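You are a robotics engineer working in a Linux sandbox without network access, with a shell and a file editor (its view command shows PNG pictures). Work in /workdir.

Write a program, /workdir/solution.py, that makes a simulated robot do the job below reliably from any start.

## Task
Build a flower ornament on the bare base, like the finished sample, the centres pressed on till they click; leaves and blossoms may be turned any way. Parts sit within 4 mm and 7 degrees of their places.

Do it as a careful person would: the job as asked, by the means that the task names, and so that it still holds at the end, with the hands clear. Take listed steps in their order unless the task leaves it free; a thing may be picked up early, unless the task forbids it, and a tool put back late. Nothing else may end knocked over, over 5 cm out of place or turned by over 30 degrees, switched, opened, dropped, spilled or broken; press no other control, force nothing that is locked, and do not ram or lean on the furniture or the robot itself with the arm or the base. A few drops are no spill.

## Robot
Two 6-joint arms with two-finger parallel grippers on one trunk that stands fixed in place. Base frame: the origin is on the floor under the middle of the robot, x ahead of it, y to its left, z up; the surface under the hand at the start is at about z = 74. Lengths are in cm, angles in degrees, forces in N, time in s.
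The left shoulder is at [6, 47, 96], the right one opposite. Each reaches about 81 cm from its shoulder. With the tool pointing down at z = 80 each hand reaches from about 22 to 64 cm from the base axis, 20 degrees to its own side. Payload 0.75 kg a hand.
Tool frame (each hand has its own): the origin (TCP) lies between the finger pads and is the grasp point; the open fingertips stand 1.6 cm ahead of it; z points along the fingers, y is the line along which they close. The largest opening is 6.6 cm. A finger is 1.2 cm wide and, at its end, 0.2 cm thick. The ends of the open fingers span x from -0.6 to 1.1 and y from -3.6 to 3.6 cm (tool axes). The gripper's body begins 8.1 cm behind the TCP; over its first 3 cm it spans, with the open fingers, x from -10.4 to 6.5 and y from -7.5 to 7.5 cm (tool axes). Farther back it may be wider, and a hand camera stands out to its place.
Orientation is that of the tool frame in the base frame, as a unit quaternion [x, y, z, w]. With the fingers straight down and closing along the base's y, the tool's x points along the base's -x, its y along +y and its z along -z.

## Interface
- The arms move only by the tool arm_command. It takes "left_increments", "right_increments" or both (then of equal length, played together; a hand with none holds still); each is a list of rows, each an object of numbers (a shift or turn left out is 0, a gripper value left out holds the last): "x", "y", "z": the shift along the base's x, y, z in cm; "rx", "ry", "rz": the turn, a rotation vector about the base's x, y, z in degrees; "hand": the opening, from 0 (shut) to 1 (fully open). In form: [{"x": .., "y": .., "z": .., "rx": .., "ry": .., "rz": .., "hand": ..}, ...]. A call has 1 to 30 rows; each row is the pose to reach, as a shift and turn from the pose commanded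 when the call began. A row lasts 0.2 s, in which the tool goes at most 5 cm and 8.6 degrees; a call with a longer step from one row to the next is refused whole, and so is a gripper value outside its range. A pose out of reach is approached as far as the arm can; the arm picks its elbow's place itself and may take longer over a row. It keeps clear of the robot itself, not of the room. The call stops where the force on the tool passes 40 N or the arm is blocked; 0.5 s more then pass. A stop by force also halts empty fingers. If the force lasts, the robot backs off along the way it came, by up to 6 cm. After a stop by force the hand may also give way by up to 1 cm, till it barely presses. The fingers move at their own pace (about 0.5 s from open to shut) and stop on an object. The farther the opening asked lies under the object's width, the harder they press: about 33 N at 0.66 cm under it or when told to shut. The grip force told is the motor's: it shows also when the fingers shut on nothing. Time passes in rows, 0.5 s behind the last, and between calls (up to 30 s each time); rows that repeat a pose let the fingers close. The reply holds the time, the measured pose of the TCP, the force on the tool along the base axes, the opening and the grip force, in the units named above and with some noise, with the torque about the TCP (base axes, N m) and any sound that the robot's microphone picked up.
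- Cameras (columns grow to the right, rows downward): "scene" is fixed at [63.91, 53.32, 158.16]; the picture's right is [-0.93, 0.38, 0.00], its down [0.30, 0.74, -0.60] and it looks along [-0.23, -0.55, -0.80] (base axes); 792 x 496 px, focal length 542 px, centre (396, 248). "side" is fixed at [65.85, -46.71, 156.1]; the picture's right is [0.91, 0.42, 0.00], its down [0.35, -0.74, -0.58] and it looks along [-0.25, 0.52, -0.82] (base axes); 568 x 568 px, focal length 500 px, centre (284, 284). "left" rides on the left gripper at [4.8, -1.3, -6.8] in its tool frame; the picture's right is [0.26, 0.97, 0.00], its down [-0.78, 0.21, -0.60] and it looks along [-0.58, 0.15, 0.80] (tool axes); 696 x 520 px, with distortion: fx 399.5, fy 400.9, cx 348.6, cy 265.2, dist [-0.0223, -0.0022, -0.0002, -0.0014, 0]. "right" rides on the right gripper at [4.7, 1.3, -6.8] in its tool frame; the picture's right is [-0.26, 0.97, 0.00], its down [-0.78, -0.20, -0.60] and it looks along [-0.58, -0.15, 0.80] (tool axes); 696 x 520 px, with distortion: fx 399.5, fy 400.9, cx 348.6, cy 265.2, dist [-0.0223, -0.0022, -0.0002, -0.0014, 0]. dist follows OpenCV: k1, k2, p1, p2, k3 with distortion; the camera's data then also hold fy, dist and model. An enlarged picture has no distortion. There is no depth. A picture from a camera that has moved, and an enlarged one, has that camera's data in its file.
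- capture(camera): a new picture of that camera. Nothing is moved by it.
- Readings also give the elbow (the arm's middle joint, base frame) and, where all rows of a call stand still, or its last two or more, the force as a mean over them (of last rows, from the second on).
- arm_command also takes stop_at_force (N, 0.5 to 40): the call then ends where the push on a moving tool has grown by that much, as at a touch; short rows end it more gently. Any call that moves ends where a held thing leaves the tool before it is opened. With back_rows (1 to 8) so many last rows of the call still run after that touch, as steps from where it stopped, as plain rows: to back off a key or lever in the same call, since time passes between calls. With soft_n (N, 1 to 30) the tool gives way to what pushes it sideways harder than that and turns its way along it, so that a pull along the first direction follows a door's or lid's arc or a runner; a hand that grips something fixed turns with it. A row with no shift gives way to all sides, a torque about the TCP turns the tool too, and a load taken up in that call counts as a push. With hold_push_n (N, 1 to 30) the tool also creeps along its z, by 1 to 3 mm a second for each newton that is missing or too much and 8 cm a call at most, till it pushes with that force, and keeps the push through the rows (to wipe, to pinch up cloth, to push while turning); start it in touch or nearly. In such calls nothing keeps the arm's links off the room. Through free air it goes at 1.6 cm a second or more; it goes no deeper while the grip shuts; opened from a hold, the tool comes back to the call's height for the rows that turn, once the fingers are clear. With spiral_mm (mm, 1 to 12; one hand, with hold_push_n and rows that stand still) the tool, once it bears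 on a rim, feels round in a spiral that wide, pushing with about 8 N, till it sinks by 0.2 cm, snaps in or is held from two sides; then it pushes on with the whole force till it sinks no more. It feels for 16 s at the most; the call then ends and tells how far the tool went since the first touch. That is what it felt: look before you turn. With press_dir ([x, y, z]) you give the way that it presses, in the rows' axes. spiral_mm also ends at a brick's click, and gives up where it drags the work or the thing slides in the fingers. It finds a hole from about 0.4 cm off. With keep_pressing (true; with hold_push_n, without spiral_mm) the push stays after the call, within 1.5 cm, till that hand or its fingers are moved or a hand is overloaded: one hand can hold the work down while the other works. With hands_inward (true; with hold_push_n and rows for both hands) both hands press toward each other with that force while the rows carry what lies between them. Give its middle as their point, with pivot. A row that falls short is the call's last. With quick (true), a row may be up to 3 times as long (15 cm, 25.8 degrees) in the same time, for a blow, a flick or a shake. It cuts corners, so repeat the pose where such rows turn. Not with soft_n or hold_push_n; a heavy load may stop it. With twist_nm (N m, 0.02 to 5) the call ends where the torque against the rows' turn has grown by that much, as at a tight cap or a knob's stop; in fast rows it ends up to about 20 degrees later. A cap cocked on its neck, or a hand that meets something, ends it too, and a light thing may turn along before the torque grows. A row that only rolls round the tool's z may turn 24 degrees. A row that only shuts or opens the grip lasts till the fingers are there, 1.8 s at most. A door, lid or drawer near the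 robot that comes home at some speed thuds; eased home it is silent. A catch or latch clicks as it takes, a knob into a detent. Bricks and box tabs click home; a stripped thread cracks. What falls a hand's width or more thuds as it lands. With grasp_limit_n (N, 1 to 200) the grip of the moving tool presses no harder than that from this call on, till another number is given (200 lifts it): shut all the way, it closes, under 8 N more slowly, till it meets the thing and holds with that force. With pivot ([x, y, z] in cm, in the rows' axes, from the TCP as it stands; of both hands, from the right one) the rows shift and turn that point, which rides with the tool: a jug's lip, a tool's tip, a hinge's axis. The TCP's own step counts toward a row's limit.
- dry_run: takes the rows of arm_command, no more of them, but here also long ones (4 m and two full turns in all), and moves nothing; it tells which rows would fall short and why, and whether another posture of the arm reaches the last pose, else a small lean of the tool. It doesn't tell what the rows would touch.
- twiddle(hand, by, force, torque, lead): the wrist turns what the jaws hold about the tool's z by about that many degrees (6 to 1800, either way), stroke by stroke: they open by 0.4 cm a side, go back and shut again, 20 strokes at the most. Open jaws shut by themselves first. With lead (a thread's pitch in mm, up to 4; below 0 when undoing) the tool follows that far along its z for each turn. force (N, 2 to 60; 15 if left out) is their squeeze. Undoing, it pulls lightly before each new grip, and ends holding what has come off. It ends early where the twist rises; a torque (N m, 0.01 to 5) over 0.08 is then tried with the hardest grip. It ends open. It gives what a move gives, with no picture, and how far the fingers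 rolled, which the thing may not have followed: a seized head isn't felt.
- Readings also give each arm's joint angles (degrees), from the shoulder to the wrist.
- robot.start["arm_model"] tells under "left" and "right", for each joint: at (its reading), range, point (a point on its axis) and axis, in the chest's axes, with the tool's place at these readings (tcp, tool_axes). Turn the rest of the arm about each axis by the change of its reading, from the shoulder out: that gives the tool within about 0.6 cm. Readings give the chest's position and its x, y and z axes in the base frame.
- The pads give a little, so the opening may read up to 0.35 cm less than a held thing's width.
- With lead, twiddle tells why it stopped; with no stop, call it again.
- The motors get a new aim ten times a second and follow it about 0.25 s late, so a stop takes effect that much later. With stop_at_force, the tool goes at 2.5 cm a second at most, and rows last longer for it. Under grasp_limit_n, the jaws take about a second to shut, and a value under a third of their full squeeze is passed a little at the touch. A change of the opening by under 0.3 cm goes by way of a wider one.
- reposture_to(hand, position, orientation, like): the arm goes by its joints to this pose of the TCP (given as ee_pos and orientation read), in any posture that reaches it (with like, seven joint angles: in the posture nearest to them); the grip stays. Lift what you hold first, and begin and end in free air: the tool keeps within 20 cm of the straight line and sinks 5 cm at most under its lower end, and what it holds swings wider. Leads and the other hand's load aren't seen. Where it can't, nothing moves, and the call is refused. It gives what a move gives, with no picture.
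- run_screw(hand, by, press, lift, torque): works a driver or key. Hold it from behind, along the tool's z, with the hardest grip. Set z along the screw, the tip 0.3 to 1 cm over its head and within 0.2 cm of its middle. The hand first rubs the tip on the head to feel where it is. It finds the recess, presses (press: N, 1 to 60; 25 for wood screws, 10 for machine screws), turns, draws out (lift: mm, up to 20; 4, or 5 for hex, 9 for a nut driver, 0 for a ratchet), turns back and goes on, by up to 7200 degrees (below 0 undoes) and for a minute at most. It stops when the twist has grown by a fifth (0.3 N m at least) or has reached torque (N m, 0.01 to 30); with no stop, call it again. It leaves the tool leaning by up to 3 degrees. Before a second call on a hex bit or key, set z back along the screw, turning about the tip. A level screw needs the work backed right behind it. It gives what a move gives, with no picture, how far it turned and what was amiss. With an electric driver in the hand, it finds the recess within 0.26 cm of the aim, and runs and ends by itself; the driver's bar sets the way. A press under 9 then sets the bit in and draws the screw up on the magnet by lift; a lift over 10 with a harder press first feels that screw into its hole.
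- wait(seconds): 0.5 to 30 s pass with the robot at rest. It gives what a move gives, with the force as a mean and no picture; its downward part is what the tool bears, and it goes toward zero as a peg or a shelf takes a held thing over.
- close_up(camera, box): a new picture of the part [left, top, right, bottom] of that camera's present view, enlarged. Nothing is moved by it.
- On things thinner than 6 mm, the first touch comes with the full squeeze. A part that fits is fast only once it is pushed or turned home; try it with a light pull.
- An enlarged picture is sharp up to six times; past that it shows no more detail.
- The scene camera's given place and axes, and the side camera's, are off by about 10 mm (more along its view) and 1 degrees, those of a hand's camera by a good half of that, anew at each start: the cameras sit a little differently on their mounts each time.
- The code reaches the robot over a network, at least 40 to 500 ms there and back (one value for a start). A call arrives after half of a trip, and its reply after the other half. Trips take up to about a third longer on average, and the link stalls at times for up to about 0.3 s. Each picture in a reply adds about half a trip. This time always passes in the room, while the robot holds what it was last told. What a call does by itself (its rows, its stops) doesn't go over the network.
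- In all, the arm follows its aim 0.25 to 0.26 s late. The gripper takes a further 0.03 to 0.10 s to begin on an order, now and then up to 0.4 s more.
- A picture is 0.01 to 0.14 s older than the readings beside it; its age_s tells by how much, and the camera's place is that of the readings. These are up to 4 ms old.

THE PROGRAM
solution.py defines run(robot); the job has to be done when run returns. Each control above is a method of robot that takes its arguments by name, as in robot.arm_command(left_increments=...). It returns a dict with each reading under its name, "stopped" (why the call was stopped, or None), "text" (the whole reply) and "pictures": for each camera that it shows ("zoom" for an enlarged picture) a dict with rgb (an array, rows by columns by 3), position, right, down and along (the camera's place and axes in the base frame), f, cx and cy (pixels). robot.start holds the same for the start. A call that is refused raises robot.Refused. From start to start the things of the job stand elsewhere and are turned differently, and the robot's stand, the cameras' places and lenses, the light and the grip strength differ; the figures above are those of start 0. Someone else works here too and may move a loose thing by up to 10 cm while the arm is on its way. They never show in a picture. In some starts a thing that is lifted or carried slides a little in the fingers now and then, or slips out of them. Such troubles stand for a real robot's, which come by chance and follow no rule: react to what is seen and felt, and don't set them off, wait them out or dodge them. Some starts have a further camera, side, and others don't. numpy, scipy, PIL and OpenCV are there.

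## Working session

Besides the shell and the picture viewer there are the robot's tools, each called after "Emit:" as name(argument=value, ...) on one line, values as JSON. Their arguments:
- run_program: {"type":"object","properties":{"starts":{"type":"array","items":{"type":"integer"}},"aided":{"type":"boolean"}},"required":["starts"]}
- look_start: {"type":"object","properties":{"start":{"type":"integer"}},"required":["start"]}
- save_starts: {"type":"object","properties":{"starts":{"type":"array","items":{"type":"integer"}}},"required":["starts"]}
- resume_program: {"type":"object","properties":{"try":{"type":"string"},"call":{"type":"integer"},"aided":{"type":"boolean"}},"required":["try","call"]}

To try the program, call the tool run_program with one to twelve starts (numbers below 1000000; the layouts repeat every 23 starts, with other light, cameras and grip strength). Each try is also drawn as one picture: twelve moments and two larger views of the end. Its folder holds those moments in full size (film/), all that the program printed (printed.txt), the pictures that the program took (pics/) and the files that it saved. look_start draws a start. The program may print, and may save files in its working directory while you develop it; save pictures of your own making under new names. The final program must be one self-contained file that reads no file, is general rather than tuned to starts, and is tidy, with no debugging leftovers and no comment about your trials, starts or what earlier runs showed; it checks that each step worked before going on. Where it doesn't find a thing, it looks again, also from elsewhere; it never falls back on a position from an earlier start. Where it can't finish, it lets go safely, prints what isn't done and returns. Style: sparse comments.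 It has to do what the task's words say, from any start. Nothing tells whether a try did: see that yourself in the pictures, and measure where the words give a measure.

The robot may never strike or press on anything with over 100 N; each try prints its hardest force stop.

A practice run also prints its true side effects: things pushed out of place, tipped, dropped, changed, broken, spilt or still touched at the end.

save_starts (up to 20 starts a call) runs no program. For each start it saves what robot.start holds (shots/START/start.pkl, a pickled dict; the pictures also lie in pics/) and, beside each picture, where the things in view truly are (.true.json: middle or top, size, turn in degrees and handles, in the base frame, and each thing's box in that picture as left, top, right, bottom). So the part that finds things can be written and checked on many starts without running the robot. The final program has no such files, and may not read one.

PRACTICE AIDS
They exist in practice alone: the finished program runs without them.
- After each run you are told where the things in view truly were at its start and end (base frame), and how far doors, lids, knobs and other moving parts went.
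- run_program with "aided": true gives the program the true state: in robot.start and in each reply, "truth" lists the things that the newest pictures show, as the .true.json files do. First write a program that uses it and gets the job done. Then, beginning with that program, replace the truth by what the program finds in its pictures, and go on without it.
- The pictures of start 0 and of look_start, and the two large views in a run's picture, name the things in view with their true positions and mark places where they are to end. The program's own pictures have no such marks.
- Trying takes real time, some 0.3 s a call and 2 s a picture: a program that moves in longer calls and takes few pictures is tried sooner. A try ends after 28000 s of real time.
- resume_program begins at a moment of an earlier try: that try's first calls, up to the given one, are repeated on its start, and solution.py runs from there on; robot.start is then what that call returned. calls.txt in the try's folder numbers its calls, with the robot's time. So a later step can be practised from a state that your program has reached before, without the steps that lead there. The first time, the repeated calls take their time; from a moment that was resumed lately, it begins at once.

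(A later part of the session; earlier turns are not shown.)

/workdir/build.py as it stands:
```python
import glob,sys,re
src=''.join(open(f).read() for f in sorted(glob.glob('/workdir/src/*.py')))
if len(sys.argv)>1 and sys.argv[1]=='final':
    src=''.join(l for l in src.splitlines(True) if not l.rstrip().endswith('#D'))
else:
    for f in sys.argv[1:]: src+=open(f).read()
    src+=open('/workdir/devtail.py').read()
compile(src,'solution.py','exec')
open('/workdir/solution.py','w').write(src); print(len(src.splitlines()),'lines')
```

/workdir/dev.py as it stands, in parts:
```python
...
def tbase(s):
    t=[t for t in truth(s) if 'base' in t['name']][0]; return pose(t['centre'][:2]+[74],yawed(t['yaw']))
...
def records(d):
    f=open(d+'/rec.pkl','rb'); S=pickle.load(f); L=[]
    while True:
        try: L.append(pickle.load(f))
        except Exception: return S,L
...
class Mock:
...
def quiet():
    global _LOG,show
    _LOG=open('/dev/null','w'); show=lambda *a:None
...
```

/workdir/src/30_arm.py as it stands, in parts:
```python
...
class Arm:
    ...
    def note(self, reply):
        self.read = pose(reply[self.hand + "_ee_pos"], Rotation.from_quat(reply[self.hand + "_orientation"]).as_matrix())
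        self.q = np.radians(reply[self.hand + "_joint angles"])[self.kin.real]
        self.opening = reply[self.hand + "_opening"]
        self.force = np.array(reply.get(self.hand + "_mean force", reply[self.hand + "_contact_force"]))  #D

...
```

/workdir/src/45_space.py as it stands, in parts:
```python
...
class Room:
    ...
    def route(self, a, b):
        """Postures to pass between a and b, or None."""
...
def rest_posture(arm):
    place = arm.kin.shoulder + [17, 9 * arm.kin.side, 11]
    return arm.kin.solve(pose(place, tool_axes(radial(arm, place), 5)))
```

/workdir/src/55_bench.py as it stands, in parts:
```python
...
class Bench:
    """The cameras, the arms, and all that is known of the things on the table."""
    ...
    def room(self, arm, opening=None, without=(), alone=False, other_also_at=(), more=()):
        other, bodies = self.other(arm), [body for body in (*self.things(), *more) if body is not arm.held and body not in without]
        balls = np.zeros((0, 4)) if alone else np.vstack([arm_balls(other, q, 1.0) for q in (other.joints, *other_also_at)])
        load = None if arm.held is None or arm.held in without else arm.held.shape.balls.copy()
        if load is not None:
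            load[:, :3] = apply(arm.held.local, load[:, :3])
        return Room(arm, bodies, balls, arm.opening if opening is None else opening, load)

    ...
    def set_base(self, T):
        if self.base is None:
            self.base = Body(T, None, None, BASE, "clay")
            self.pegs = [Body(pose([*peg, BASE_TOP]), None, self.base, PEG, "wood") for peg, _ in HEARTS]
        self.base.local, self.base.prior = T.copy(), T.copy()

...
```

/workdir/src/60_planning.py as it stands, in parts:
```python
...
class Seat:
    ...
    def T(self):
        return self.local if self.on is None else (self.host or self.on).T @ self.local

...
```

```bash
cd /workdir && cat src/60_planning.py | grep -v "#D$"
```

```text
# ---------------------------------------------------------------- choosing how to hold and to place

PAD = np.array([0.55, 0, 1.35])
FINGER_ENDS = np.array([(0.92, 0, 1.66), (-0.08, 0, 1.66)])
FAIR, NEVER = -3.2, -50.0
Way = collections.namedtuple("Way", "merit arm hold tilt to")
Drag = collections.namedtuple("Drag", "merit arm along tilt shift")


def ranked(ways):
    return sorted((way for way in ways if way.merit > NEVER), key=lambda way: -way.merit)


def best_merit(ways):
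    return max([NEVER] + [way.merit for way in ways])


class Seat:
    """A place for a part: its pose on the base, on a stem's seat or on the table, how far it slides on, and how far in a close fit."""

    def __init__(self, kind, colour, on, local, travel, length=None):
        self.kind, self.colour, self.on, self.local, self.travel, self.length = kind, colour, on, local, travel, length
        self.part, self.after, self.firm, self.turns = None, None, False, kind != "heart" and on is not None
        self.rim = travel - SHOULDER * (kind == "leaf" and on is not None)

    @property
    def host(self):
        return self.on.part if isinstance(self.on, Seat) else self.on

    @property
    def T(self):
        return self.local if self.on is None else (self.host or self.on).T @ self.local

    @property
    def ready(self):
        return self.part is None and (self.after is None or self.after.part is not None)

    def takes(self, part):
        return part.seat is None and part.sort == (self.kind, self.colour, self.length)

    def __str__(self):
        if isinstance(self.on, Seat):
            return f"the {self.kind} on {self.on}"
        return f"the {self.length} cm stem" if self.length else f"the {self.colour} {self.kind}"


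def seats_on(base):
    seats = [Seat("heart", colour, base, pose([*peg, BASE_TOP]), PEG_TOP - BASE_TOP) for peg, colour in HEARTS]
    for hole, length, colour in FLOWERS:
        stem = Seat("stem", "green", base, pose([*hole, FOOT]), BASE_TOP - FOOT, length)
        seats += [stem, Seat("leaf", "green", stem, pose([0, 0, length - COLLAR]), COLLAR),
                  Seat("blossom", colour, stem, pose([0, 0, length - SHOULDER]), SHOULDER),
                  Seat("centre", "yellow", stem, pose([0, 0, length - SHOULDER + BLOSSOM_HEIGHT]), SHOULDER - BLOSSOM_HEIGHT)]
        for before, seat in zip(seats[-4:], seats[-3:]):
            seat.after = before
    return seats


def holds(part):
    """Ways to take hold: the direction of approach in the part's frame, where along it the pads touch, and a merit."""
    if part.kind == "blossom":
        return [(36 * k, 0.57 * (-1) ** k, 0.0) for k in range(10)]
    if part.kind == "leaf":
        askew = {0: 0.0, 14: -0.15, 27: -0.9, 40: -2.5, 55: -3.5, 70: -3.5, 90: -2.0}
        return sorted({((end + side * off) % 360, 0.0, askew[off]) for end in (0, 180) for side in (1, -1) for off in askew})
    if part.kind == "heart":
        lobes = [(end + 11 * k, 0.64 * np.sign(end), -0.6 * abs(k)) for end in (90, -90) for k in range(-2, 3)]
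        flanks = [(along + 14 * k, -0.39 * np.sign(along), -0.8 * abs(k)) for along in (42, 138, -42, -138) for k in (0, 1, -1)]
        return lobes + flanks + [(along, -0.7 * np.sign(along), -2.0) for along in (16, 164, -16, -164)]
    return [(along, 0.0, 0.0) for along in range(0, 360, 12)]


def tilts(part, finely=False):
    """How the fingers may lean against the part's axis, each with its merit."""
    best, span, usual = (40, 45, (15, 27, 38, 47, 55, 63, 72, 82)) if part.length else (24, 24, (0, 10, 19, 26, 32, 37, 42, 48))
    return [(tilt, -min(2.0, ((tilt - best) / span) ** 2)) for tilt in (range(-8, 86, 4 if part.awry else 1) if finely else usual)]


def grasp(part, hold, tilt, high=1.0):
    """The tool's pose in the part's frame, and the width between the fingers; leaning fingers may grip high, to clear more."""
    along, at, _ = hold
    R = tool_axes(along, tilt)
    if part.length:
        return pose((part.length - 3.7) * UP - R @ PAD, R), 1.17
    across = np.vstack(part.shape.pieces) @ R[:, 1]
    at += 0.3 * ramp(tilt, 5, 35) if part.kind == "leaf" else 0.12 * ramp(tilt, 30, 42)
    place = at * toward(along) + (across.max() + across.min()) / 2 * R[:, 1] - R @ PAD
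    low, more = {"centre": (0.38, 0.12 + 0.22 * ramp(tilt, 41, 45)), "heart": (0.35, 0.23),
                 "blossom": (0.25, 0.2), "leaf": (0.16, 0.1)}[part.kind]
    place[2] = low + more * high * (part.kind == "centre" or ramp(tilt, 33, 41)) - (FINGER_ENDS @ R[2]).min()
    return pose(place, R), float(np.ptp(across))


def hook(part, along, tilt):
    """The tool's pose in the part's frame, with a corner of the shut fingertips in its hole."""
    R = tool_axes(along, tilt)
    return pose(part.shape.holes[0].mean(0) - 0.3 * UP - R @ FINGER_ENDS[0], R)


def opening_for(width):
    return min(6.6, width + 1.4)


def merit(room, T, near=None):
    """How good a pose is to work in: 0 at best, under NEVER where it will not do."""
    joints = room.arm.kin.solve(T, near)
    comfort = ease(room.arm.kin, joints)
    if comfort < NEVER:
        return comfort
    gap = room.clearance(joints, working=True)
    return -99.0 if gap < -0.15 else comfort - 2.5 * ramp(gap, 1.3, 0.1) ** 2 - 4 * ramp(gap, 0.1, -0.15)


def lookout_over(room, T):
    """A posture back from a grasp, from which the hand camera shows the part and the way to it is free."""
    along, kin = toward(heading(T[:3, 1]) - 90), room.arm.kin
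    slope, near = np.degrees(np.arctan2(-T[2, 2], T[:3, 2] @ along)) - 36, kin.solve(T)
    for more, far in ((22, 7.5), (36, 7.5), (10, 7.5), (48, 7.5), (30, 5.0), (55, 5.0)):
        rise = np.radians(slope + more)
        back = far * (np.sin(rise) * UP - np.cos(rise) * along)
        path = (kin.solve(shifted(T, share * back + (1 - share) * 2.2 * UP), near) for share in (1, 0.66, 0.33))
        if all(ease(kin, joints, 0) > NEVER and room.clearance(joints) > least for joints, least in zip(path, (0.8, 0.4, 0.2))):
            return kin.solve(shifted(T, back), near)


def stroke(room, part, inside):
    """The best way to draw a part nearer with the foot of a held stem: its merit, the tool's pose behind the part, and the shift.
    inside is the tool's pose in the stem's frame."""
    place, best = part.middle * [1, 1, 0] + (TABLE + 0.35) * UP, (-99.0, None, None)
    cloud = apply(part.T, np.vstack(part.shape.pieces)) - place
    for veer in range(-60, 61, 15) if flat(place - room.arm.kin.shoulder) > room.arm.kin.upper + room.arm.kin.fore else ():
        back, side = yawed(radial(room.arm, place) + veer).T[:2]
        behind = np.max(cloud @ back - 2 * np.maximum(np.abs(cloud @ side) - 0.7, 0))
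        foot, shift = place + (behind + 1.6) * back, -4.5 * back
        crowding = (8 * ramp(room.leeway(np.array([[*foot, 0.6]]), np.linspace(0, shift, 6)), 1.0, 0)
                    + 8 * ramp(room.leeway(balls_of([part]), np.linspace(0.3 * shift, 0.8 * shift, 3)), 1.5, -0.3) ** 2)
        worth, outward = 5 * (np.cos(np.radians(veer)) - 1) - 1.5 * behind - crowding, radial(room.arm, foot)
        for lean in range(0, 31, 5) if crowding < 8 else ():
            R = turn(-np.radians(lean) * toward(outward + 90)) @ yawed(outward + 90 - heading(inside[:3, 1]))
            tool = pose(foot, R) @ inside
            if worth + merit(room, tool) > max(NEVER, best[0]):
                value = min(merit(room, shifted(tool, share * shift + up * UP)) for share in (0, 0.5, 1) for up in (0, 3.5))
                best = max(best, (worth + value - (lean / 25) ** 2, tool, shift), key=lambda way: way[0])
    return best


class Planner:
    """Weighs the ways in which one part can be taken to its seat, among the things as they are, less some and with more."""

    def __init__(self, bench, part, seat=None, less=(), more=()):
        self.bench, self.part, self.seat, self.less, self.more = bench, part, seat, less, more
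        self.rooms, self.grasps = {}, {}

    def grasp(self, hold, tilt):
        if (hold, tilt) not in self.grasps:
            self.grasps[hold, tilt] = grasp(self.part, hold, tilt)
        return self.grasps[hold, tilt]

    def room(self, arm, width, seat=None, finished=False):
        key = (arm, round(width, 1), seat if seat and seat.on else None, finished)
        if key not in self.rooms:
            without = [self.part, *self.less, *own_bodies(self.bench, seat)] + [each.held for each in self.bench.arms]
            more = [*self.more, *(ornament(self.bench.base.T)[1:] if finished else ())]
            self.rooms[key] = self.bench.room(arm, opening_for(width), without, alone=True, more=more)
        return self.rooms[key]

    def taking(self, arm, hold, tilt, T, finished):
        """The merit of a hold on the part at a pose, as things stand or with the ornament finished."""
        inside, width = self.grasp(hold, tilt)
        room = self.room(arm, width, None, finished)
        value = merit(room, T @ inside)
        if value > NEVER:
            value = min(value, *(merit(room, shifted(T @ inside, up * UP)) for up in (1.5, 3)))
        if value < NEVER or lookout_over(room, T @ inside) is None:
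            return -99.0
        return value - self.bench.setback(self.part, arm, T @ inside) - 4 * abs((T @ inside)[2, 1])

    def putting(self, arm, hold, tilt, seat):
        inside, width = self.grasp(hold, tilt)
        return placement(self.room(arm, width, seat), inside, seat)[0]

    def takings(self, finished=False, finely=False):
        """For each arm and tilt, the best few holds on the part where it is; the best of all first."""
        ways = []
        for arm, (tilt, liking) in itertools.product(self.bench.arms, tilts(self.part, finely or self.part.awry)):
            found = [(self.taking(arm, hold, tilt, self.part.T, finished) + hold[2] + liking, hold) for hold in holds(self.part)]
            found = sorted(found, reverse=True)[:6 if self.part.kind == "heart" else 1]
            ways += [Way(value, arm, hold, tilt, None) for value, hold in found]
        return ranked(ways) if best_merit(ways) > -4.5 or finely or finished or self.part.awry else self.takings(finely=True)

    def direct(self, takings):
        return ranked(Way(way.merit + self.putting(way.arm, way.hold, way.tilt, self.seat), *way[1:4], self.seat) for way in takings)

    def ways(self, to_seat=True):
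        """Ways to the seat, or to a stop on the way there; the best first."""
        takings = self.takings()
        ways = self.direct(takings) if to_seat else []
        if best_merit(ways) > FAIR:
            return ways
        return (self.drags(best_merit(takings)) if best_merit(takings) < FAIR else []) or ranked(ways + self.relays(takings))

    def drags(self, to_beat):
        """Ways to draw the part along the table by its hole, to where it is easier to take."""
        part, ways = self.part, []
        if not part.shape.holes or part.awry or part.T[2, 3] > TABLE + 1:
            return ways
        place = part.T[:3, 3]
        nearest = min(self.bench.arms, key=lambda arm: flat(place - arm.kin.shoulder))
        for veer, far in itertools.product(range(-60, 61, 30), (2.0, 3.5, 5.0, 7.0)):
            shift = -far * toward(radial(nearest, place) + veer)
            if self.room(nearest, 0.0).leeway(balls_of([part]), np.linspace(0.3 * shift, shift, 4)) < 0.6:
                continue
            hooks = ranked(self.hooking(arm, radial(arm, place) + side - heading(part.T[:3, 0]), tilt, shift) for arm in self.bench.arms
                           for side, tilt in itertools.product(range(-24, 25, 12), range(26, 55, 2)))
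            then = max(self.taking(arm, hold, tilt, shifted(part.T, shift), False) + hold[2] + liking for arm in self.bench.arms
                       for tilt, liking in tilts(part) for hold in holds(part)) if hooks else NEVER
            ways += [way._replace(merit=then + 0.3 * way.merit) for way in hooks[:1] if then + 0.3 * way.merit > to_beat]
        return ranked(ways)

    def hooking(self, arm, along, tilt, shift):
        room, tool = self.room(arm, 0.0), self.part.T @ hook(self.part, along, tilt)
        value = min(merit(room, shifted(tool, step)) for step in (0 * UP, 3 * UP, shift / 2, shift, shift + 3 * UP))
        if value > NEVER and lookout_over(room, tool) is None:
            value = -99.0
        return Drag(value - self.bench.setback(self.part, arm, tool), arm, along, tilt, shift)

    def relays(self, takings):
        last = ranked(Way(self.putting(arm, hold, tilt, self.seat) + hold[2] + liking, arm, hold, tilt, self.seat)
                      for arm in self.bench.arms for tilt, liking in tilts(self.part)
                      for hold in holds(self.part)[:1 if self.seat.turns else None])[:4]
        ways = []
        for stop in self.stops() if last and takings else ():
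            there = ranked(Way(way.merit + self.putting(way.arm, way.hold, way.tilt, stop), *way[1:4], stop) for way in takings[:10])
            if there:
                on = max(way.merit + self.taking(way.arm, hold, way.tilt, stop.T, stop.on is None) + hold[2] * self.seat.turns
                         for way in last for hold in (holds(self.part) if self.seat.turns else [way.hold]))
                ways.append(there[0]._replace(merit=0.6 * (there[0].merit + on) - 2.2 if on > NEVER else on))
        return ranked(ways)

    def stops(self):
        """Places to put the part down on the way: empty holes for a stem, free spots on the table for the others."""
        bench, part = self.bench, self.part
        if part.length:
            stems = [p.T[:3, 3] for p in bench.parts if p.length]
            stops = [Seat("stem", "green", bench.base, pose([*hole, FOOT]), BASE_TOP - FOOT, part.length)
                     for hole, n, _ in FLOWERS if n != part.length]
            return [stop for stop in stops if min(flat(stop.T[:3, 3] - at) for at in stems) > 2]
        turns = {"heart": range(0, 360, 20), "leaf": range(0, 180, 15), "blossom": (0, 12, 24), "centre": (0,)}[part.kind]
        stops = [Seat(part.kind, part.colour, None, pose(spot, yawed(yaw)), 0.0) for spot in free_spots(bench, part) for yaw in turns]
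        for stop in stops:
            stop.turns = part.kind == "centre"
        return stops


def last_of_all(bench, part):
    """The best merit of taking a part once all the others are on the ornament."""
    return best_merit(Planner(bench, part, less=bench.loose()).takings(finished=True, finely=True))


def prospect(bench, part, stop=None, shift=0 * UP):
    """The best merit of getting at a part that is shifted so: next, with a stem put at this stop, or else last of all."""
    moved = Part(*part.sort, shifted(part.T, shift))
    soon = Planner(bench, moved, less=[part], more=[Body(stop.T, shape=SHAPES[stop.length])] if stop else [])
    best = max(best_merit(soon.takings()), last_of_all(bench, moved))
    return best if best > FAIR else max(best, best_merit(soon.drags(best)))


def free_spots(bench, part, count=6):
    """The roomiest places on the table for a part, handy to both arms."""
    balls = balls_of([body for body in bench.things() if body is not part])
    grid = table_grid(1.0).reshape(-1, 3)
    grid = np.array([p for p in grid if 22 < p[0] < 58 and abs(p[1]) < 25 and bench.floor(p) == TABLE])
    gap = np.array([(np.linalg.norm(balls[:, :2] - spot[:2], axis=1) - balls[:, 3]).min() for spot in grid]) - min(part.shape.radius, 3)
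    far = np.linalg.norm((grid[:, :2] - [30, 0]) * [0.7, 1], axis=1)
    worth = np.where(gap > min(1, gap.max() - 1), np.minimum(gap, 3.5) - 0.1 * far, -99)
    spots = []
    while len(spots) < count and worth.max() > NEVER:
        spots.append(grid[np.argmax(worth)])
        worth[np.linalg.norm(grid - spots[-1], axis=1) < 7] = -99
    return spots


def own_bodies(bench, seat):
    """What the fingers straddle or just clear, by design, when they work at a seat."""
    if seat is None or seat.on is None:
        return []
    if seat.kind == "heart":
        return [min(bench.pegs, key=lambda peg: flat(peg.T[:3, 3] - seat.T[:3, 3]))]
    return [p for p in bench.parts if p is seat.host or (p.parent is seat.host and seat.host is not bench.base and seat.host)]


def placement(room, inside, seat):
    """The merit of the best turn for a part on its seat, and that turn; inside is the tool's pose in the part's frame."""
    T, best = seat.T, (-99.0, 0.0)
    natural = radial(room.arm, T[:3, 3]) + 90 - heading((T @ inside)[:3, 1])
    for yaw in natural + np.arange(-72, 73, 9) if seat.turns else (0.0,):
        tool = T @ pose(R=yawed(yaw)) @ inside
        value = merit(room, tool)
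        if value > best[0]:
            near = room.arm.kin.solve(tool)
            value = min([value] + [merit(room, shifted(tool, up * UP), near) for up in (seat.travel / 2 + 0.5, seat.travel + 2)])
            best = max(best, (value, yaw))
    return best
```

```bash
cd /workdir && cat > t96.py <<'E'
# can both arms get home from every recorded pair of postures?
from t80 import *
n=one=both=0; t=time.time()
for d in sorted(glob.glob('runs/03[67]_start*'))[int(sys.argv[1])::2]:
    k=int(d.split('start')[1])%23; S,Lg=records(d); quiet()
    b=Bench(Mock(k)); b.set_base(tbase(k)); L,R=b.arms; last=None
    for name,kw,r in Lg:
        if name!='arm_command': continue
        for a in b.arms: a.note(r)
        q=np.r_[L.joints,R.joints]
        if min(np.abs(a.joints-rest_posture(a)).max() for a in b.arms)<0.3 or (last is not None and np.abs(q-last).max()<0.15): continue
        last=q; n+=1
        ok=[b.room(a).route(a.joints,rest_posture(a)) is not None for a in b.arms]
        one+=sum(ok)==1; both+=sum(ok)==0
        if sum(ok)<2: print(d,r['time'],ok,L.T[:3,3].round(),R.T[:3,3].round(),flush=True)
print(n,one,both,time.time()-t)
E
(timeout 500 python3 t96.py 0 > a.txt 2>&1 & timeout 500 python3 t96.py 1 > b.txt 2>&1; wait); cat a.txt b.txt
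```

```text
runs/037_start131 487.3 [True, False] [ 27.  -4. 101.] [36. -4. 83.]
534 1 0 82.06903290748596
runs/037_start146 516.5 [False, True] [59. 11. 78.] [48.  5. 88.]
520 1 0 79.73186016082764
```

```bash
cd /workdir && python3 build.py final && python3 lint.py | tail -2 && grep -cE "\bshow\(|traceback|#D|pickle|imwrite" solution.py; cp -r src old/src_039; cp solution.py old/solution_final_039.py; python3 -c "import solution;print('ok')"
```

```text
2687 lines
undefined set()
lines 2687 longest [135, 136, 136, 136, 136, 136, 137, 137, 137, 138] over 140: 0
0
ok
```

Emit:
run_program(starts=[162,163,164,165,166,167,168,169,170,171,172,180])

```text
start 162: the program ran to its end; ended at 1016 s after 603 calls; force stops 0; side effects: none; picture: runs/039_start162/film.png
truly, at the start (base frame, cm): bare clay base middle [51.9, 6.6, 76.2], turned -94.0 degrees; short stem middle [33.1, 31.5, 80.7], turned -88.0 degrees; clay leaf pair middle [40.1, 21.8, 74.5], turned 15.0 degrees; pink clay blossom middle [30.3, 20.4, 74.5], turned -94.0 degrees; tallest stem middle [43.9, 31.8, 82.7], turned -88.0 degrees; clay leaf pair middle [37.8, 14.3, 74.5], turned -116.0 degrees; blue clay blossom middle [25.6, 6.0, 74.5], turned -76.0 degrees; shortest stem middle [38.5, 31.7, 79.7], turned -88.0 degrees; clay leaf pair middle [33.4, -7.8, 74.5], turned -112.0 degrees; white clay blossom middle [59.5, -16.1, 74.5], turned 72.0 degrees; tall stem middle [49.3, 32.0, 81.7], turned -88.0 degrees; clay leaf pair middle [64.3, 9.7, 74.5], turned -168.0 degrees; purple clay blossom middle [44.9, -17.9, 74.5], turned 169.0 degrees; red heart bead middle [27.4, -5.0, 74.6], turned -4.0 degrees; orange heart bead middle [35.6, 4.3, 74.6], turned -26.0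 degrees; flower centre middle [37.4, 39.2, 74.7], turned 164.0 degrees
truly, at the end (base frame, cm): bare clay base middle [51.8, 6.6, 76.2], turned -93.0 degrees; short stem middle [54.7, 17.0, 80.8], turned 9.0 degrees; clay leaf pair middle [54.7, 10.0, 86.2], turned 140.0 degrees; pink clay blossom middle [54.9, 17.0, 85.2], turned 41.0 degrees; tallest stem middle [54.7, 9.9, 82.8], turned 117.0 degrees; clay leaf pair middle [53.9, 3.0, 80.2], turned 135.0 degrees; blue clay blossom middle [54.7, 10.1, 89.2], turned 107.0 degrees; shortest stem middle [53.9, 3.0, 79.8], turned 123.0 degrees; clay leaf pair middle [53.9, -4.0, 84.2], turned 27.0 degrees; white clay blossom middle [54.0, 3.1, 83.2], turned 45.0 degrees; tall stem middle [53.9, -4.0, 81.8], turned 134.0 degrees; clay leaf pair middle [54.7, 16.9, 82.2], turned 109.0 degrees; purple clay blossom middle [53.9, -4.2, 87.2], turned -75.0 degrees; red heart bead middle [49.8, 13.7, 77.8], turned -93.0 degrees; orange heart bead middle [49.0, -0.2, 77.8], turned -93.0 degrees; flower centre middle [54.7, 17.0, 86.5], turned -142.0 degrees
The ornament is finished.

start 163: the program ran to its end; ended at 1236 s after 652 calls; force stops 0; side effects: none; picture: runs/039_start163/film.png
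truly, at the start (base frame, cm): bare clay base middle [44.8, -6.3, 76.2], turned -90.0 degrees; short stem middle [29.3, 15.7, 80.7], turned -93.0 degrees; clay leaf pair middle [65.8, 15.2, 74.5], turned -147.0 degrees; pink clay blossom middle [57.0, 4.9, 74.5], turned -82.0 degrees; tallest stem middle [40.1, 15.1, 82.7], turned -93.0 degrees; clay leaf pair middle [30.8, -5.5, 74.5], turned 79.0 degrees; blue clay blossom middle [25.1, 4.9, 74.5], turned -80.0 degrees; shortest stem middle [34.7, 15.4, 79.7], turned -93.0 degrees; clay leaf pair middle [58.1, -5.9, 74.5], turned 72.0 degrees; white clay blossom middle [59.9, -21.4, 74.5], turned 26.0 degrees; tall stem middle [45.5, 14.8, 81.7], turned -93.0 degrees; clay leaf pair middle [34.7, -16.4, 74.5], turned 48.0 degrees; purple clay blossom middle [40.1, -28.7, 74.5], turned -26.0 degrees; red heart bead middle [53.0, -31.0, 74.6], turned -19.0 degrees; orange heart bead middle [28.1, -21.0, 74.6], turned -94.0 degrees; flower centre middle [51.7, 19.8, 74.7], turned -142.0 degrees
truly, at the end (base frame, cm): bare clay base middle [44.7, -6.2, 76.2], turned -90.0 degrees; short stem middle [47.0, 4.3, 80.8], turned -104.0 degrees; clay leaf pair middle [47.4, -2.7, 86.2], turned 143.0 degrees; pink clay blossom middle [47.0, 4.1, 85.2], turned -55.0 degrees; tallest stem middle [47.4, -2.7, 82.8], turned -6.0 degrees; clay leaf pair middle [47.0, 4.2, 82.2], turned 107.0 degrees; blue clay blossom middle [47.3, -2.8, 89.2], turned -168.0 degrees; shortest stem middle [47.1, -9.7, 79.8], turned 124.0 degrees; clay leaf pair middle [47.1, -9.7, 80.2], turned 16.0 degrees; white clay blossom middle [47.2, -9.7, 83.2], turned 7.0 degrees; tall stem middle [47.5, -16.7, 81.8], turned -136.0 degrees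; clay leaf pair middle [47.5, -16.7, 84.2], turned -35.0 degrees; purple clay blossom middle [47.5, -16.6, 87.2], turned 80.0 degrees; red heart bead middle [42.3, 0.8, 77.8], turned -90.0 degrees; orange heart bead middle [42.3, -13.3, 77.8], turned -89.0 degrees; flower centre middle [47.5, -16.7, 88.5], turned 150.0 degrees
The ornament is finished.

start 164: the program ran to its end; ended at 1293 s after 675 calls; force stops 0; side effects: none; picture: runs/039_start164/film.png
truly, at the start (base frame, cm): bare clay base middle [56.2, -5.1, 76.2], turned -114.0 degrees; short stem middle [30.8, 13.9, 80.7], turned -91.0 degrees; clay leaf pair middle [34.9, 22.0, 74.5], turned 63.0 degrees; pink clay blossom middle [25.7, 22.8, 74.5], turned 70.0 degrees; tallest stem middle [41.6, 13.7, 82.7], turned -91.0 degrees; clay leaf pair middle [27.0, -15.1, 74.5], turned -21.0 degrees; blue clay blossom middle [23.0, 0.1, 74.5], turned 16.0 degrees; shortest stem middle [36.2, 13.8, 79.7], turned -91.0 degrees; clay leaf pair middle [32.4, -4.0, 74.5], turned 108.0 degrees; white clay blossom middle [68.3, -25.9, 74.5], turned -27.0 degrees; tall stem middle [47.0, 13.6, 81.7], turned -91.0 degrees; clay leaf pair middle [32.6, -23.2, 74.5], turned -40.0 degrees; purple clay blossom middle [54.9, -27.4, 74.5], turned 164.0 degrees; red heart bead middle [44.3, -25.9, 74.6], turned -82.0 degrees; orange heart bead middle [40.3, -9.3, 74.6], turned 73.0 degrees; flower centre middle [19.7, 10.0, 74.7], turned -83.0 degrees
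truly, at the end (base frame, cm): bare clay base middle [56.1, -5.1, 76.2], turned -113.0 degrees; short stem middle [62.4, 3.6, 80.8], turned 154.0 degrees; clay leaf pair middle [62.4, 3.6, 82.2], turned 141.0 degrees; pink clay blossom middle [62.3, 3.6, 85.2], turned 178.0 degrees; tallest stem middle [60.0, -3.0, 82.8], turned -111.0 degrees; clay leaf pair middle [54.4, -15.8, 84.2], turned 169.0 degrees; blue clay blossom middle [60.0, -3.2, 89.2], turned -106.0 degrees; shortest stem middle [56.9, -9.3, 79.8], turned -149.0 degrees; clay leaf pair middle [60.0, -3.0, 86.2], turned 34.0 degrees; white clay blossom middle [57.0, -9.3, 83.2], turned -27.0 degrees; tall stem middle [54.5, -15.9, 81.8], turned -143.0 degrees; clay leaf pair middle [56.8, -9.3, 80.2], turned -142.0 degrees; purple clay blossom middle [54.4, -15.9, 87.2], turned -128.0 degrees; red heart bead middle [56.7, 2.3, 77.8], turned -113.0 degrees; orange heart bead middle [51.1, -10.6, 77.8], turned -113.0 degrees; flower centre middle [60.0, -3.0, 90.5], turned 66.0 degrees
Trying again: the right arm was stopped: stopped in row 23 (right hand): the held thing left the tool; the commanded pose is now the measured one.
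Trying again: the green leaf is not where it was taken to be.
The ornament is finished.

start 165: the program ran to its end; ended at 1097 s after 624 calls; force stops 0; side effects: none; picture: runs/039_start165/film.png
truly, at the start (base frame, cm): bare clay base middle [50.5, -0.2, 76.2], turned -89.0 degrees; short stem middle [35.4, 18.8, 80.7], turned -93.0 degrees; clay leaf pair middle [35.6, 12.2, 74.5], turned 4.0 degrees; pink clay blossom middle [47.6, 25.7, 74.5], turned 89.0 degrees; tallest stem middle [46.2, 18.2, 82.7], turned -93.0 degrees; clay leaf pair middle [54.1, -24.8, 74.5], turned -124.0 degrees; blue clay blossom middle [36.4, -14.3, 74.5], turned -171.0 degrees; shortest stem middle [40.8, 18.5, 79.7], turned -93.0 degrees; clay leaf pair middle [37.9, -2.5, 74.5], turned 158.0 degrees; white clay blossom middle [65.8, -7.2, 74.5], turned 8.0 degrees; tall stem middle [51.6, 17.9, 81.7], turned -93.0 degrees; clay leaf pair middle [68.7, -22.8, 74.5], turned -3.0 degrees; purple clay blossom middle [46.4, -25.4, 74.5], turned -2.0 degrees; red heart bead middle [27.7, -13.2, 74.6], turned -127.0 degrees; orange heart bead middle [27.6, -3.2, 74.6], turned -172.0 degrees; flower centre middle [57.8, 22.3, 74.7], turned -102.0 degrees
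truly, at the end (base frame, cm): bare clay base middle [50.4, -0.2, 76.2], turned -89.0 degrees; short stem middle [52.6, 10.3, 80.8], turned 149.0 degrees; clay leaf pair middle [52.5, 10.3, 82.2], turned -28.0 degrees; pink clay blossom middle [52.4, 10.4, 85.2], turned 168.0 degrees; tallest stem middle [53.0, 3.3, 82.8], turned 139.0 degrees; clay leaf pair middle [53.2, -10.7, 84.2], turned -142.0 degrees; blue clay blossom middle [52.9, 3.3, 89.2], turned -168.0 degrees; shortest stem middle [52.7, -3.7, 79.8], turned 154.0 degrees; clay leaf pair middle [52.7, -3.7, 80.2], turned -140.0 degrees; white clay blossom middle [52.9, -3.7, 83.2], turned 6.0 degrees; tall stem middle [53.2, -10.7, 81.8], turned -31.0 degrees; clay leaf pair middle [53.0, 3.3, 86.2], turned 46.0 degrees; purple clay blossom middle [53.0, -10.8, 87.2], turned -135.0 degrees; red heart bead middle [47.9, 6.7, 77.8], turned -89.0 degrees; orange heart bead middle [48.0, -7.3, 77.8], turned -88.0 degrees; flower centre middle [53.0, 3.3, 90.5], turned -51.0 degrees
The ornament is finished.

start 166: the program ran to its end; ended at 1244 s after 627 calls; force stops 0; side effects: none; picture: runs/039_start166/film.png
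truly, at the start (base frame, cm): bare clay base middle [50.8, -9.0, 76.2], turned -89.0 degrees; short stem middle [37.0, 12.3, 80.7], turned -87.0 degrees; clay leaf pair middle [65.9, 10.8, 74.5], turned -86.0 degrees; pink clay blossom middle [30.7, 0.3, 74.5], turned -101.0 degrees; tallest stem middle [47.8, 12.9, 82.7], turned -87.0 degrees; clay leaf pair middle [39.2, 4.1, 74.5], turned -144.0 degrees; blue clay blossom middle [30.8, -12.2, 74.5], turned -38.0 degrees; shortest stem middle [42.4, 12.6, 79.7], turned -87.0 degrees; clay leaf pair middle [39.7, -15.9, 74.5], turned 26.0 degrees; white clay blossom middle [59.6, -30.7, 74.5], turned 111.0 degrees; tall stem middle [53.2, 13.2, 81.7], turned -87.0 degrees; clay leaf pair middle [40.2, -30.8, 74.5], turned -86.0 degrees; purple clay blossom middle [33.2, -24.6, 74.5], turned 129.0 degrees; red heart bead middle [50.6, -32.1, 74.6], turned -163.0 degrees; orange heart bead middle [63.6, -5.5, 74.6], turned -82.0 degrees; flower centre middle [60.1, 15.9, 74.7], turned -117.0 degrees
truly, at the end (base frame, cm): bare clay base middle [50.7, -9.0, 76.2], turned -89.0 degrees; short stem middle [52.8, 1.5, 80.8], turned -100.0 degrees; clay leaf pair middle [52.7, 1.5, 82.2], turned -44.0 degrees; pink clay blossom middle [53.0, 1.5, 85.2], turned -11.0 degrees; tallest stem middle [53.3, -5.4, 82.8], turned -14.0 degrees; clay leaf pair middle [53.1, -12.4, 80.2], turned 172.0 degrees; blue clay blossom middle [53.4, -5.2, 89.2], turned 78.0 degrees; shortest stem middle [53.1, -12.5, 79.8], turned 152.0 degrees; clay leaf pair middle [53.3, -5.3, 86.2], turned -123.0 degrees; white clay blossom middle [53.0, -12.3, 83.2], turned 109.0 degrees; tall stem middle [53.7, -19.4, 81.8], turned -52.0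 degrees; clay leaf pair middle [53.8, -19.4, 84.2], turned -6.0 degrees; purple clay blossom middle [53.6, -19.5, 87.2], turned -148.0 degrees; red heart bead middle [48.2, -2.0, 77.8], turned -88.0 degrees; orange heart bead middle [48.5, -16.1, 77.8], turned -88.0 degrees; flower centre middle [53.3, -5.4, 90.5], turned -101.0 degrees
The ornament is finished.

start 167: the program ran to its end; ended at 925 s after 552 calls; force stops 0; side effects: none; picture: runs/039_start167/film.png
truly, at the start (base frame, cm): bare clay base middle [46.4, -5.8, 76.2], turned -91.0 degrees; short stem middle [42.9, 14.1, 80.7], turned -91.0 degrees; clay leaf pair middle [46.8, 20.4, 74.5], turned 160.0 degrees; pink clay blossom middle [33.9, -1.1, 74.5], turned -76.0 degrees; tallest stem middle [53.7, 14.0, 82.7], turned -91.0 degrees; clay leaf pair middle [31.6, 16.0, 74.5], turned -166.0 degrees; blue clay blossom middle [37.7, -27.8, 74.5], turned 18.0 degrees; shortest stem middle [48.3, 14.0, 79.7], turned -91.0 degrees; clay leaf pair middle [23.5, 4.7, 74.5], turned 105.0 degrees; white clay blossom middle [58.6, -14.6, 74.5], turned 26.0 degrees; tall stem middle [59.1, 13.9, 81.7], turned -91.0 degrees; clay leaf pair middle [33.4, -16.0, 74.5], turned -147.0 degrees; purple clay blossom middle [50.9, -24.7, 74.5], turned 94.0 degrees; red heart bead middle [58.8, -26.1, 74.6], turned -7.0 degrees; orange heart bead middle [57.3, -5.5, 74.6], turned 145.0 degrees; flower centre middle [18.9, 1.4, 74.7], turned 0.0 degrees
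truly, at the end (base frame, cm): bare clay base middle [46.4, -5.8, 76.2], turned -91.0 degrees; short stem middle [48.9, 4.7, 80.8], turned -79.0 degrees; clay leaf pair middle [49.2, -2.3, 86.2], turned 150.0 degrees; pink clay blossom middle [48.8, 4.5, 85.2], turned -116.0 degrees; tallest stem middle [49.2, -2.3, 82.8], turned -136.0 degrees; clay leaf pair middle [48.9, 4.7, 82.2], turned -35.0 degrees; blue clay blossom middle [49.1, -2.2, 89.2], turned 155.0 degrees; shortest stem middle [48.6, -9.3, 79.8], turned -82.0 degrees; clay leaf pair middle [48.9, -16.3, 84.2], turned 32.0 degrees; white clay blossom middle [48.8, -9.3, 83.2], turned -4.0 degrees; tall stem middle [48.9, -16.3, 81.8], turned -52.0 degrees; clay leaf pair middle [48.6, -9.3, 80.2], turned 30.0 degrees; purple clay blossom middle [49.1, -16.4, 87.2], turned -36.0 degrees; red heart bead middle [44.1, 1.3, 77.8], turned -91.0 degrees; orange heart bead middle [43.8, -12.7, 77.8], turned -91.0 degrees; flower centre middle [49.2, -2.3, 90.5], turned -151.0 degrees
The ornament is finished.

start 168: the program ran to its end; ended at 1087 s after 641 calls; force stops 0; side effects: none; picture: runs/039_start168/film.png
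truly, at the start (base frame, cm): bare clay base middle [52.6, -12.4, 76.2], turned -89.0 degrees; short stem middle [34.9, 10.2, 80.7], turned -93.0 degrees; clay leaf pair middle [63.0, -6.0, 74.5], turned 114.0 degrees; pink clay blossom middle [41.3, -0.1, 74.5], turned -30.0 degrees; tallest stem middle [45.7, 9.7, 82.7], turned -93.0 degrees; clay leaf pair middle [32.0, -6.5, 74.5], turned -140.0 degrees; blue clay blossom middle [31.0, -28.1, 74.5], turned -83.0 degrees; shortest stem middle [40.3, 10.0, 79.7], turned -93.0 degrees; clay leaf pair middle [45.6, 17.2, 74.5], turned 71.0 degrees; white clay blossom middle [67.9, -20.5, 74.5], turned 136.0 degrees; tall stem middle [51.1, 9.4, 81.7], turned -93.0 degrees; clay leaf pair middle [40.6, -12.2, 74.5], turned 108.0 degrees; purple clay blossom middle [41.6, -24.3, 74.5], turned 170.0 degrees; red heart bead middle [45.1, -37.2, 74.6], turned 60.0 degrees; orange heart bead middle [32.9, -18.5, 74.6], turned -73.0 degrees; flower centre middle [63.7, 11.1, 74.7], turned 10.0 degrees
truly, at the end (base frame, cm): bare clay base middle [52.6, -12.4, 76.2], turned -89.0 degrees; short stem middle [54.7, -1.8, 80.8], turned -110.0 degrees; clay leaf pair middle [55.3, -8.8, 86.2], turned 37.0 degrees; pink clay blossom middle [54.8, -1.9, 85.2], turned -63.0 degrees; tallest stem middle [55.3, -8.8, 82.8], turned -126.0 degrees; clay leaf pair middle [55.6, -22.8, 84.2], turned 154.0 degrees; blue clay blossom middle [55.4, -8.8, 89.2], turned 31.0 degrees; shortest stem middle [55.0, -15.8, 79.8], turned -79.0 degrees; clay leaf pair middle [54.6, -1.8, 82.2], turned 126.0 degrees; white clay blossom middle [55.1, -15.7, 83.2], turned 70.0 degrees; tall stem middle [55.6, -22.8, 81.8], turned -69.0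 degrees; clay leaf pair middle [55.1, -15.9, 80.2], turned 177.0 degrees; purple clay blossom middle [55.8, -22.8, 87.2], turned -10.0 degrees; red heart bead middle [50.0, -5.5, 77.8], turned -88.0 degrees; orange heart bead middle [50.4, -19.5, 77.8], turned -87.0 degrees; flower centre middle [54.7, -1.8, 86.5], turned 14.0 degrees
The ornament is finished.

start 169: the program ran to its end; ended at 1080 s after 573 calls; force stops 0; side effects: none; picture: runs/039_start169/film.png
truly, at the start (base frame, cm): bare clay base middle [46.3, -5.5, 76.2], turned -90.0 degrees; short stem middle [30.8, 12.7, 80.7], turned -88.0 degrees; clay leaf pair middle [35.0, 0.5, 74.5], turned 166.0 degrees; pink clay blossom middle [22.0, 9.2, 74.5], turned -116.0 degrees; tallest stem middle [41.6, 13.1, 82.7], turned -88.0 degrees; clay leaf pair middle [21.0, -15.1, 74.5], turned -154.0 degrees; blue clay blossom middle [26.0, 0.2, 74.5], turned -85.0 degrees; shortest stem middle [36.2, 12.9, 79.7], turned -88.0 degrees; clay leaf pair middle [49.1, -25.1, 74.5], turned 102.0 degrees; white clay blossom middle [68.8, -20.1, 74.5], turned -62.0 degrees; tall stem middle [47.0, 13.3, 81.7], turned -88.0 degrees; clay leaf pair middle [59.6, 12.1, 74.5], turned 128.0 degrees; purple clay blossom middle [57.7, -2.1, 74.5], turned -92.0 degrees; red heart bead middle [60.4, -22.7, 74.6], turned 116.0 degrees; orange heart bead middle [32.6, -11.3, 74.6], turned -72.0 degrees; flower centre middle [30.0, 23.4, 74.7], turned -49.0 degrees
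truly, at the end (base frame, cm): bare clay base middle [46.2, -5.5, 76.2], turned -90.0 degrees; short stem middle [48.5, 5.0, 80.8], turned -98.0 degrees; clay leaf pair middle [49.0, -16.0, 84.2], turned 143.0 degrees; pink clay blossom middle [48.7, 5.0, 85.2], turned -10.0 degrees; tallest stem middle [48.9, -2.0, 82.8], turned 11.0 degrees; clay leaf pair middle [49.0, -2.0, 86.2], turned 42.0 degrees; blue clay blossom middle [48.8, -2.0, 89.2], turned 154.0 degrees; shortest stem middle [48.6, -9.0, 79.8], turned 157.0 degrees; clay leaf pair middle [48.6, -9.0, 80.2], turned -172.0 degrees; white clay blossom middle [48.6, -9.2, 83.2], turned -85.0 degrees; tall stem middle [49.0, -16.1, 81.8], turned 169.0 degrees; clay leaf pair middle [48.5, 5.0, 82.2], turned 133.0 degrees; purple clay blossom middle [49.1, -16.0, 87.2], turned 35.0 degrees; red heart bead middle [43.8, 1.4, 77.8], turned -90.0 degrees; orange heart bead middle [43.9, -12.5, 77.8], turned -89.0 degrees; flower centre middle [48.6, -9.0, 84.5], turned 79.0 degrees
The ornament is finished.

start 170: the program ran to its end; ended at 1071 s after 606 calls; force stops 0; side effects: none; picture: runs/039_start170/film.png
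truly, at the start (base frame, cm): bare clay base middle [48.5, -5.2, 76.2], turned -91.0 degrees; short stem middle [29.7, 14.2, 80.7], turned -90.0 degrees; clay leaf pair middle [36.6, -0.6, 74.5], turned 179.0 degrees; pink clay blossom middle [20.3, 6.8, 74.5], turned -103.0 degrees; tallest stem middle [40.5, 14.2, 82.7], turned -90.0 degrees; clay leaf pair middle [45.3, -27.5, 74.5], turned 63.0 degrees; blue clay blossom middle [26.7, -15.8, 74.5], turned -97.0 degrees; shortest stem middle [35.1, 14.2, 79.7], turned -90.0 degrees; clay leaf pair middle [27.5, -5.0, 74.5], turned -3.0 degrees; white clay blossom middle [35.5, -30.5, 74.5], turned -85.0 degrees; tall stem middle [45.9, 14.2, 81.7], turned -90.0 degrees; clay leaf pair middle [34.6, 25.6, 74.5], turned 129.0 degrees; purple clay blossom middle [59.8, -20.2, 74.5], turned 58.0 degrees; red heart bead middle [37.7, -7.6, 74.6], turned -5.0 degrees; orange heart bead middle [28.9, 2.8, 74.6], turned 102.0 degrees; flower centre middle [54.7, 20.5, 74.7], turned 100.0 degrees
truly, at the end (base frame, cm): bare clay base middle [48.5, -5.2, 76.2], turned -91.0 degrees; short stem middle [50.9, 5.4, 80.8], turned 122.0 degrees; clay leaf pair middle [50.9, 5.4, 82.2], turned 141.0 degrees; pink clay blossom middle [51.1, 5.4, 85.2], turned 18.0 degrees; tallest stem middle [51.2, -1.7, 82.8], turned 13.0 degrees; clay leaf pair middle [51.0, -15.6, 84.2], turned -171.0 degrees; blue clay blossom middle [51.1, -1.5, 89.2], turned 116.0 degrees; shortest stem middle [50.7, -8.7, 79.8], turned 164.0 degrees; clay leaf pair middle [50.8, -8.7, 80.2], turned -171.0 degrees; white clay blossom middle [50.6, -8.5, 83.2], turned 114.0 degrees; tall stem middle [51.0, -15.7, 81.8], turned -56.0 degrees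; clay leaf pair middle [51.2, -1.8, 86.2], turned -34.0 degrees; purple clay blossom middle [51.2, -15.8, 87.2], turned -37.0 degrees; red heart bead middle [46.1, 1.9, 77.8], turned -91.0 degrees; orange heart bead middle [45.9, -12.1, 77.8], turned -92.0 degrees; flower centre middle [50.9, 5.4, 86.5], turned 88.0 degrees
The ornament is finished.

start 171: the program ran to its end; ended at 1028 s after 639 calls; force stops 0; side effects: none; picture: runs/039_start171/film.png
truly, at the start (base frame, cm): bare clay base middle [47.6, 5.0, 76.2], turned -90.0 degrees; short stem middle [29.7, 24.2, 80.7], turned -90.0 degrees; clay leaf pair middle [62.3, 20.9, 74.5], turned 152.0 degrees; pink clay blossom middle [21.9, 10.6, 74.5], turned -164.0 degrees; tallest stem middle [40.5, 24.2, 82.7], turned -90.0 degrees; clay leaf pair middle [32.5, 9.2, 74.5], turned -62.0 degrees; blue clay blossom middle [34.8, -2.6, 74.5], turned 167.0 degrees; shortest stem middle [35.1, 24.2, 79.7], turned -90.0 degrees; clay leaf pair middle [61.3, 5.7, 74.5], turned -86.0 degrees; white clay blossom middle [59.8, -10.8, 74.5], turned -115.0 degrees; tall stem middle [45.9, 24.2, 81.7], turned -90.0 degrees; clay leaf pair middle [25.9, -9.3, 74.5], turned 41.0 degrees; purple clay blossom middle [46.6, -15.6, 74.5], turned -32.0 degrees; red heart bead middle [28.3, -19.2, 74.6], turned 172.0 degrees; orange heart bead middle [38.3, -22.4, 74.6], turned 71.0 degrees; flower centre middle [62.3, 32.6, 74.7], turned 11.0 degrees
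truly, at the end (base frame, cm): bare clay base middle [47.6, 5.0, 76.2], turned -90.0 degrees; short stem middle [49.8, 15.6, 80.8], turned 12.0 degrees; clay leaf pair middle [49.9, 1.6, 80.2], turned 125.0 degrees; pink clay blossom middle [50.0, 15.4, 85.2], turned -36.0 degrees; tallest stem middle [50.3, 8.6, 82.8], turned 107.0 degrees; clay leaf pair middle [50.3, 8.6, 86.2], turned 126.0 degrees; blue clay blossom middle [50.1, 8.7, 89.2], turned 157.0 degrees; shortest stem middle [49.9, 1.6, 79.8], turned 130.0 degrees; clay leaf pair middle [49.8, 15.5, 82.2], turned -46.0 degrees; white clay blossom middle [49.8, 1.5, 83.2], turned -150.0 degrees; tall stem middle [50.4, -5.4, 81.8], turned 25.0 degrees; clay leaf pair middle [50.4, -5.4, 84.2], turned -161.0 degrees; purple clay blossom middle [50.2, -5.4, 87.2], turned -164.0 degrees; red heart bead middle [45.2, 12.0, 77.8], turned -90.0 degrees; orange heart bead middle [45.2, -2.0, 77.8], turned -89.0 degrees; flower centre middle [49.8, 15.6, 86.5], turned -25.0 degrees
The ornament is finished.

start 172: the program ran to its end; ended at 1204 s after 602 calls; force stops 0; side effects: none; picture: runs/039_start172/film.png
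truly, at the start (base frame, cm): bare clay base middle [56.7, -6.4, 76.2], turned -87.0 degrees; short stem middle [37.1, 16.5, 80.7], turned -96.0 degrees; clay leaf pair middle [68.7, 12.5, 74.5], turned -104.0 degrees; pink clay blossom middle [36.7, 3.4, 74.5], turned -85.0 degrees; tallest stem middle [47.9, 15.5, 82.7], turned -96.0 degrees; clay leaf pair middle [45.8, 0.7, 74.5], turned 8.0 degrees; blue clay blossom middle [33.5, -5.1, 74.5], turned -57.0 degrees; shortest stem middle [42.5, 16.0, 79.7], turned -96.0 degrees; clay leaf pair middle [42.4, -4.9, 74.5], turned -2.0 degrees; white clay blossom middle [44.8, -11.7, 74.5], turned 137.0 degrees; tall stem middle [53.3, 14.9, 81.7], turned -96.0 degrees; clay leaf pair middle [35.1, -23.8, 74.5], turned 105.0 degrees; purple clay blossom middle [73.1, -26.6, 74.5], turned 12.0 degrees; red heart bead middle [56.0, -30.1, 74.6], turned 89.0 degrees; orange heart bead middle [45.9, -21.2, 74.6], turned 91.0 degrees; flower centre middle [44.7, 23.7, 74.7], turned 87.0 degrees
truly, at the end (base frame, cm): bare clay base middle [56.7, -6.4, 76.2], turned -87.0 degrees; short stem middle [58.4, 4.2, 80.8], turned 133.0 degrees; clay leaf pair middle [59.2, -2.7, 86.2], turned -141.0 degrees; pink clay blossom middle [58.3, 4.1, 85.2], turned -145.0 degrees; tallest stem middle [59.2, -2.7, 82.8], turned -177.0 degrees; clay leaf pair middle [58.5, 4.2, 82.2], turned -39.0 degrees; blue clay blossom middle [59.0, -2.7, 89.2], turned -176.0 degrees; shortest stem middle [59.1, -9.8, 79.8], turned -143.0 degrees; clay leaf pair middle [59.9, -16.7, 84.2], turned 30.0 degrees; white clay blossom middle [59.0, -9.8, 83.2], turned -144.0 degrees; tall stem middle [59.9, -16.8, 81.8], turned -143.0 degrees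; clay leaf pair middle [59.1, -9.8, 80.2], turned -143.0 degrees; purple clay blossom middle [60.0, -16.7, 87.2], turned 48.0 degrees; red heart bead middle [53.9, 0.5, 77.8], turned -86.0 degrees; orange heart bead middle [54.6, -13.4, 77.8], turned -87.0 degrees; flower centre middle [58.4, 4.2, 86.5], turned -155.0 degrees
The ornament is finished.

start 180: the program ran to its end; ended at 1171 s after 613 calls; force stops 0; side effects: none; picture: runs/039_start180/film.png
truly, at the start (base frame, cm): bare clay base middle [50.7, -13.0, 76.2], turned -92.0 degrees; short stem middle [35.2, 12.0, 80.7], turned -94.0 degrees; clay leaf pair middle [59.8, 12.8, 74.5], turned -48.0 degrees; pink clay blossom middle [27.9, 3.7, 74.5], turned -80.0 degrees; tallest stem middle [46.0, 11.3, 82.7], turned -94.0 degrees; clay leaf pair middle [30.2, -23.8, 74.5], turned -84.0 degrees; blue clay blossom middle [25.6, -6.0, 74.5], turned -80.0 degrees; shortest stem middle [40.6, 11.7, 79.7], turned -94.0 degrees; clay leaf pair middle [32.8, -4.5, 74.5], turned 86.0 degrees; white clay blossom middle [65.0, -21.6, 74.5], turned 145.0 degrees; tall stem middle [51.3, 11.0, 81.7], turned -94.0 degrees; clay leaf pair middle [37.6, -12.2, 74.5], turned -145.0 degrees; purple clay blossom middle [60.1, -33.3, 74.5], turned 93.0 degrees; red heart bead middle [44.5, -35.6, 74.6], turned -112.0 degrees; orange heart bead middle [39.1, -19.0, 74.6], turned 75.0 degrees; flower centre middle [57.2, 18.9, 74.7], turned -107.0 degrees
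truly, at the end (base frame, cm): bare clay base middle [50.6, -13.0, 76.2], turned -92.0 degrees; short stem middle [53.2, -2.6, 80.8], turned -108.0 degrees; clay leaf pair middle [53.4, -9.5, 86.2], turned 28.0 degrees; pink clay blossom middle [53.0, -2.6, 85.2], turned -172.0 degrees; tallest stem middle [53.4, -9.6, 82.8], turned -166.0 degrees; clay leaf pair middle [52.7, -16.6, 80.2], turned -5.0 degrees; blue clay blossom middle [53.4, -9.4, 89.2], turned 118.0 degrees; shortest stem middle [52.8, -16.6, 79.8], turned -80.0 degrees; clay leaf pair middle [53.0, -23.5, 84.2], turned -47.0 degrees; white clay blossom middle [52.8, -16.4, 83.2], turned 103.0 degrees; tall stem middle [53.0, -23.6, 81.8], turned -65.0 degrees; clay leaf pair middle [53.2, -2.6, 82.2], turned 61.0 degrees; purple clay blossom middle [53.2, -23.6, 87.2], turned -10.0 degrees; red heart bead middle [48.4, -5.9, 77.8], turned -92.0 degrees; orange heart bead middle [48.0, -19.9, 77.8], turned -91.0 degrees; flower centre middle [53.4, -9.6, 90.5], turned 164.0 degrees
Trying again: the yellow centre is not where it was taken to be.
The ornament is finished.
```

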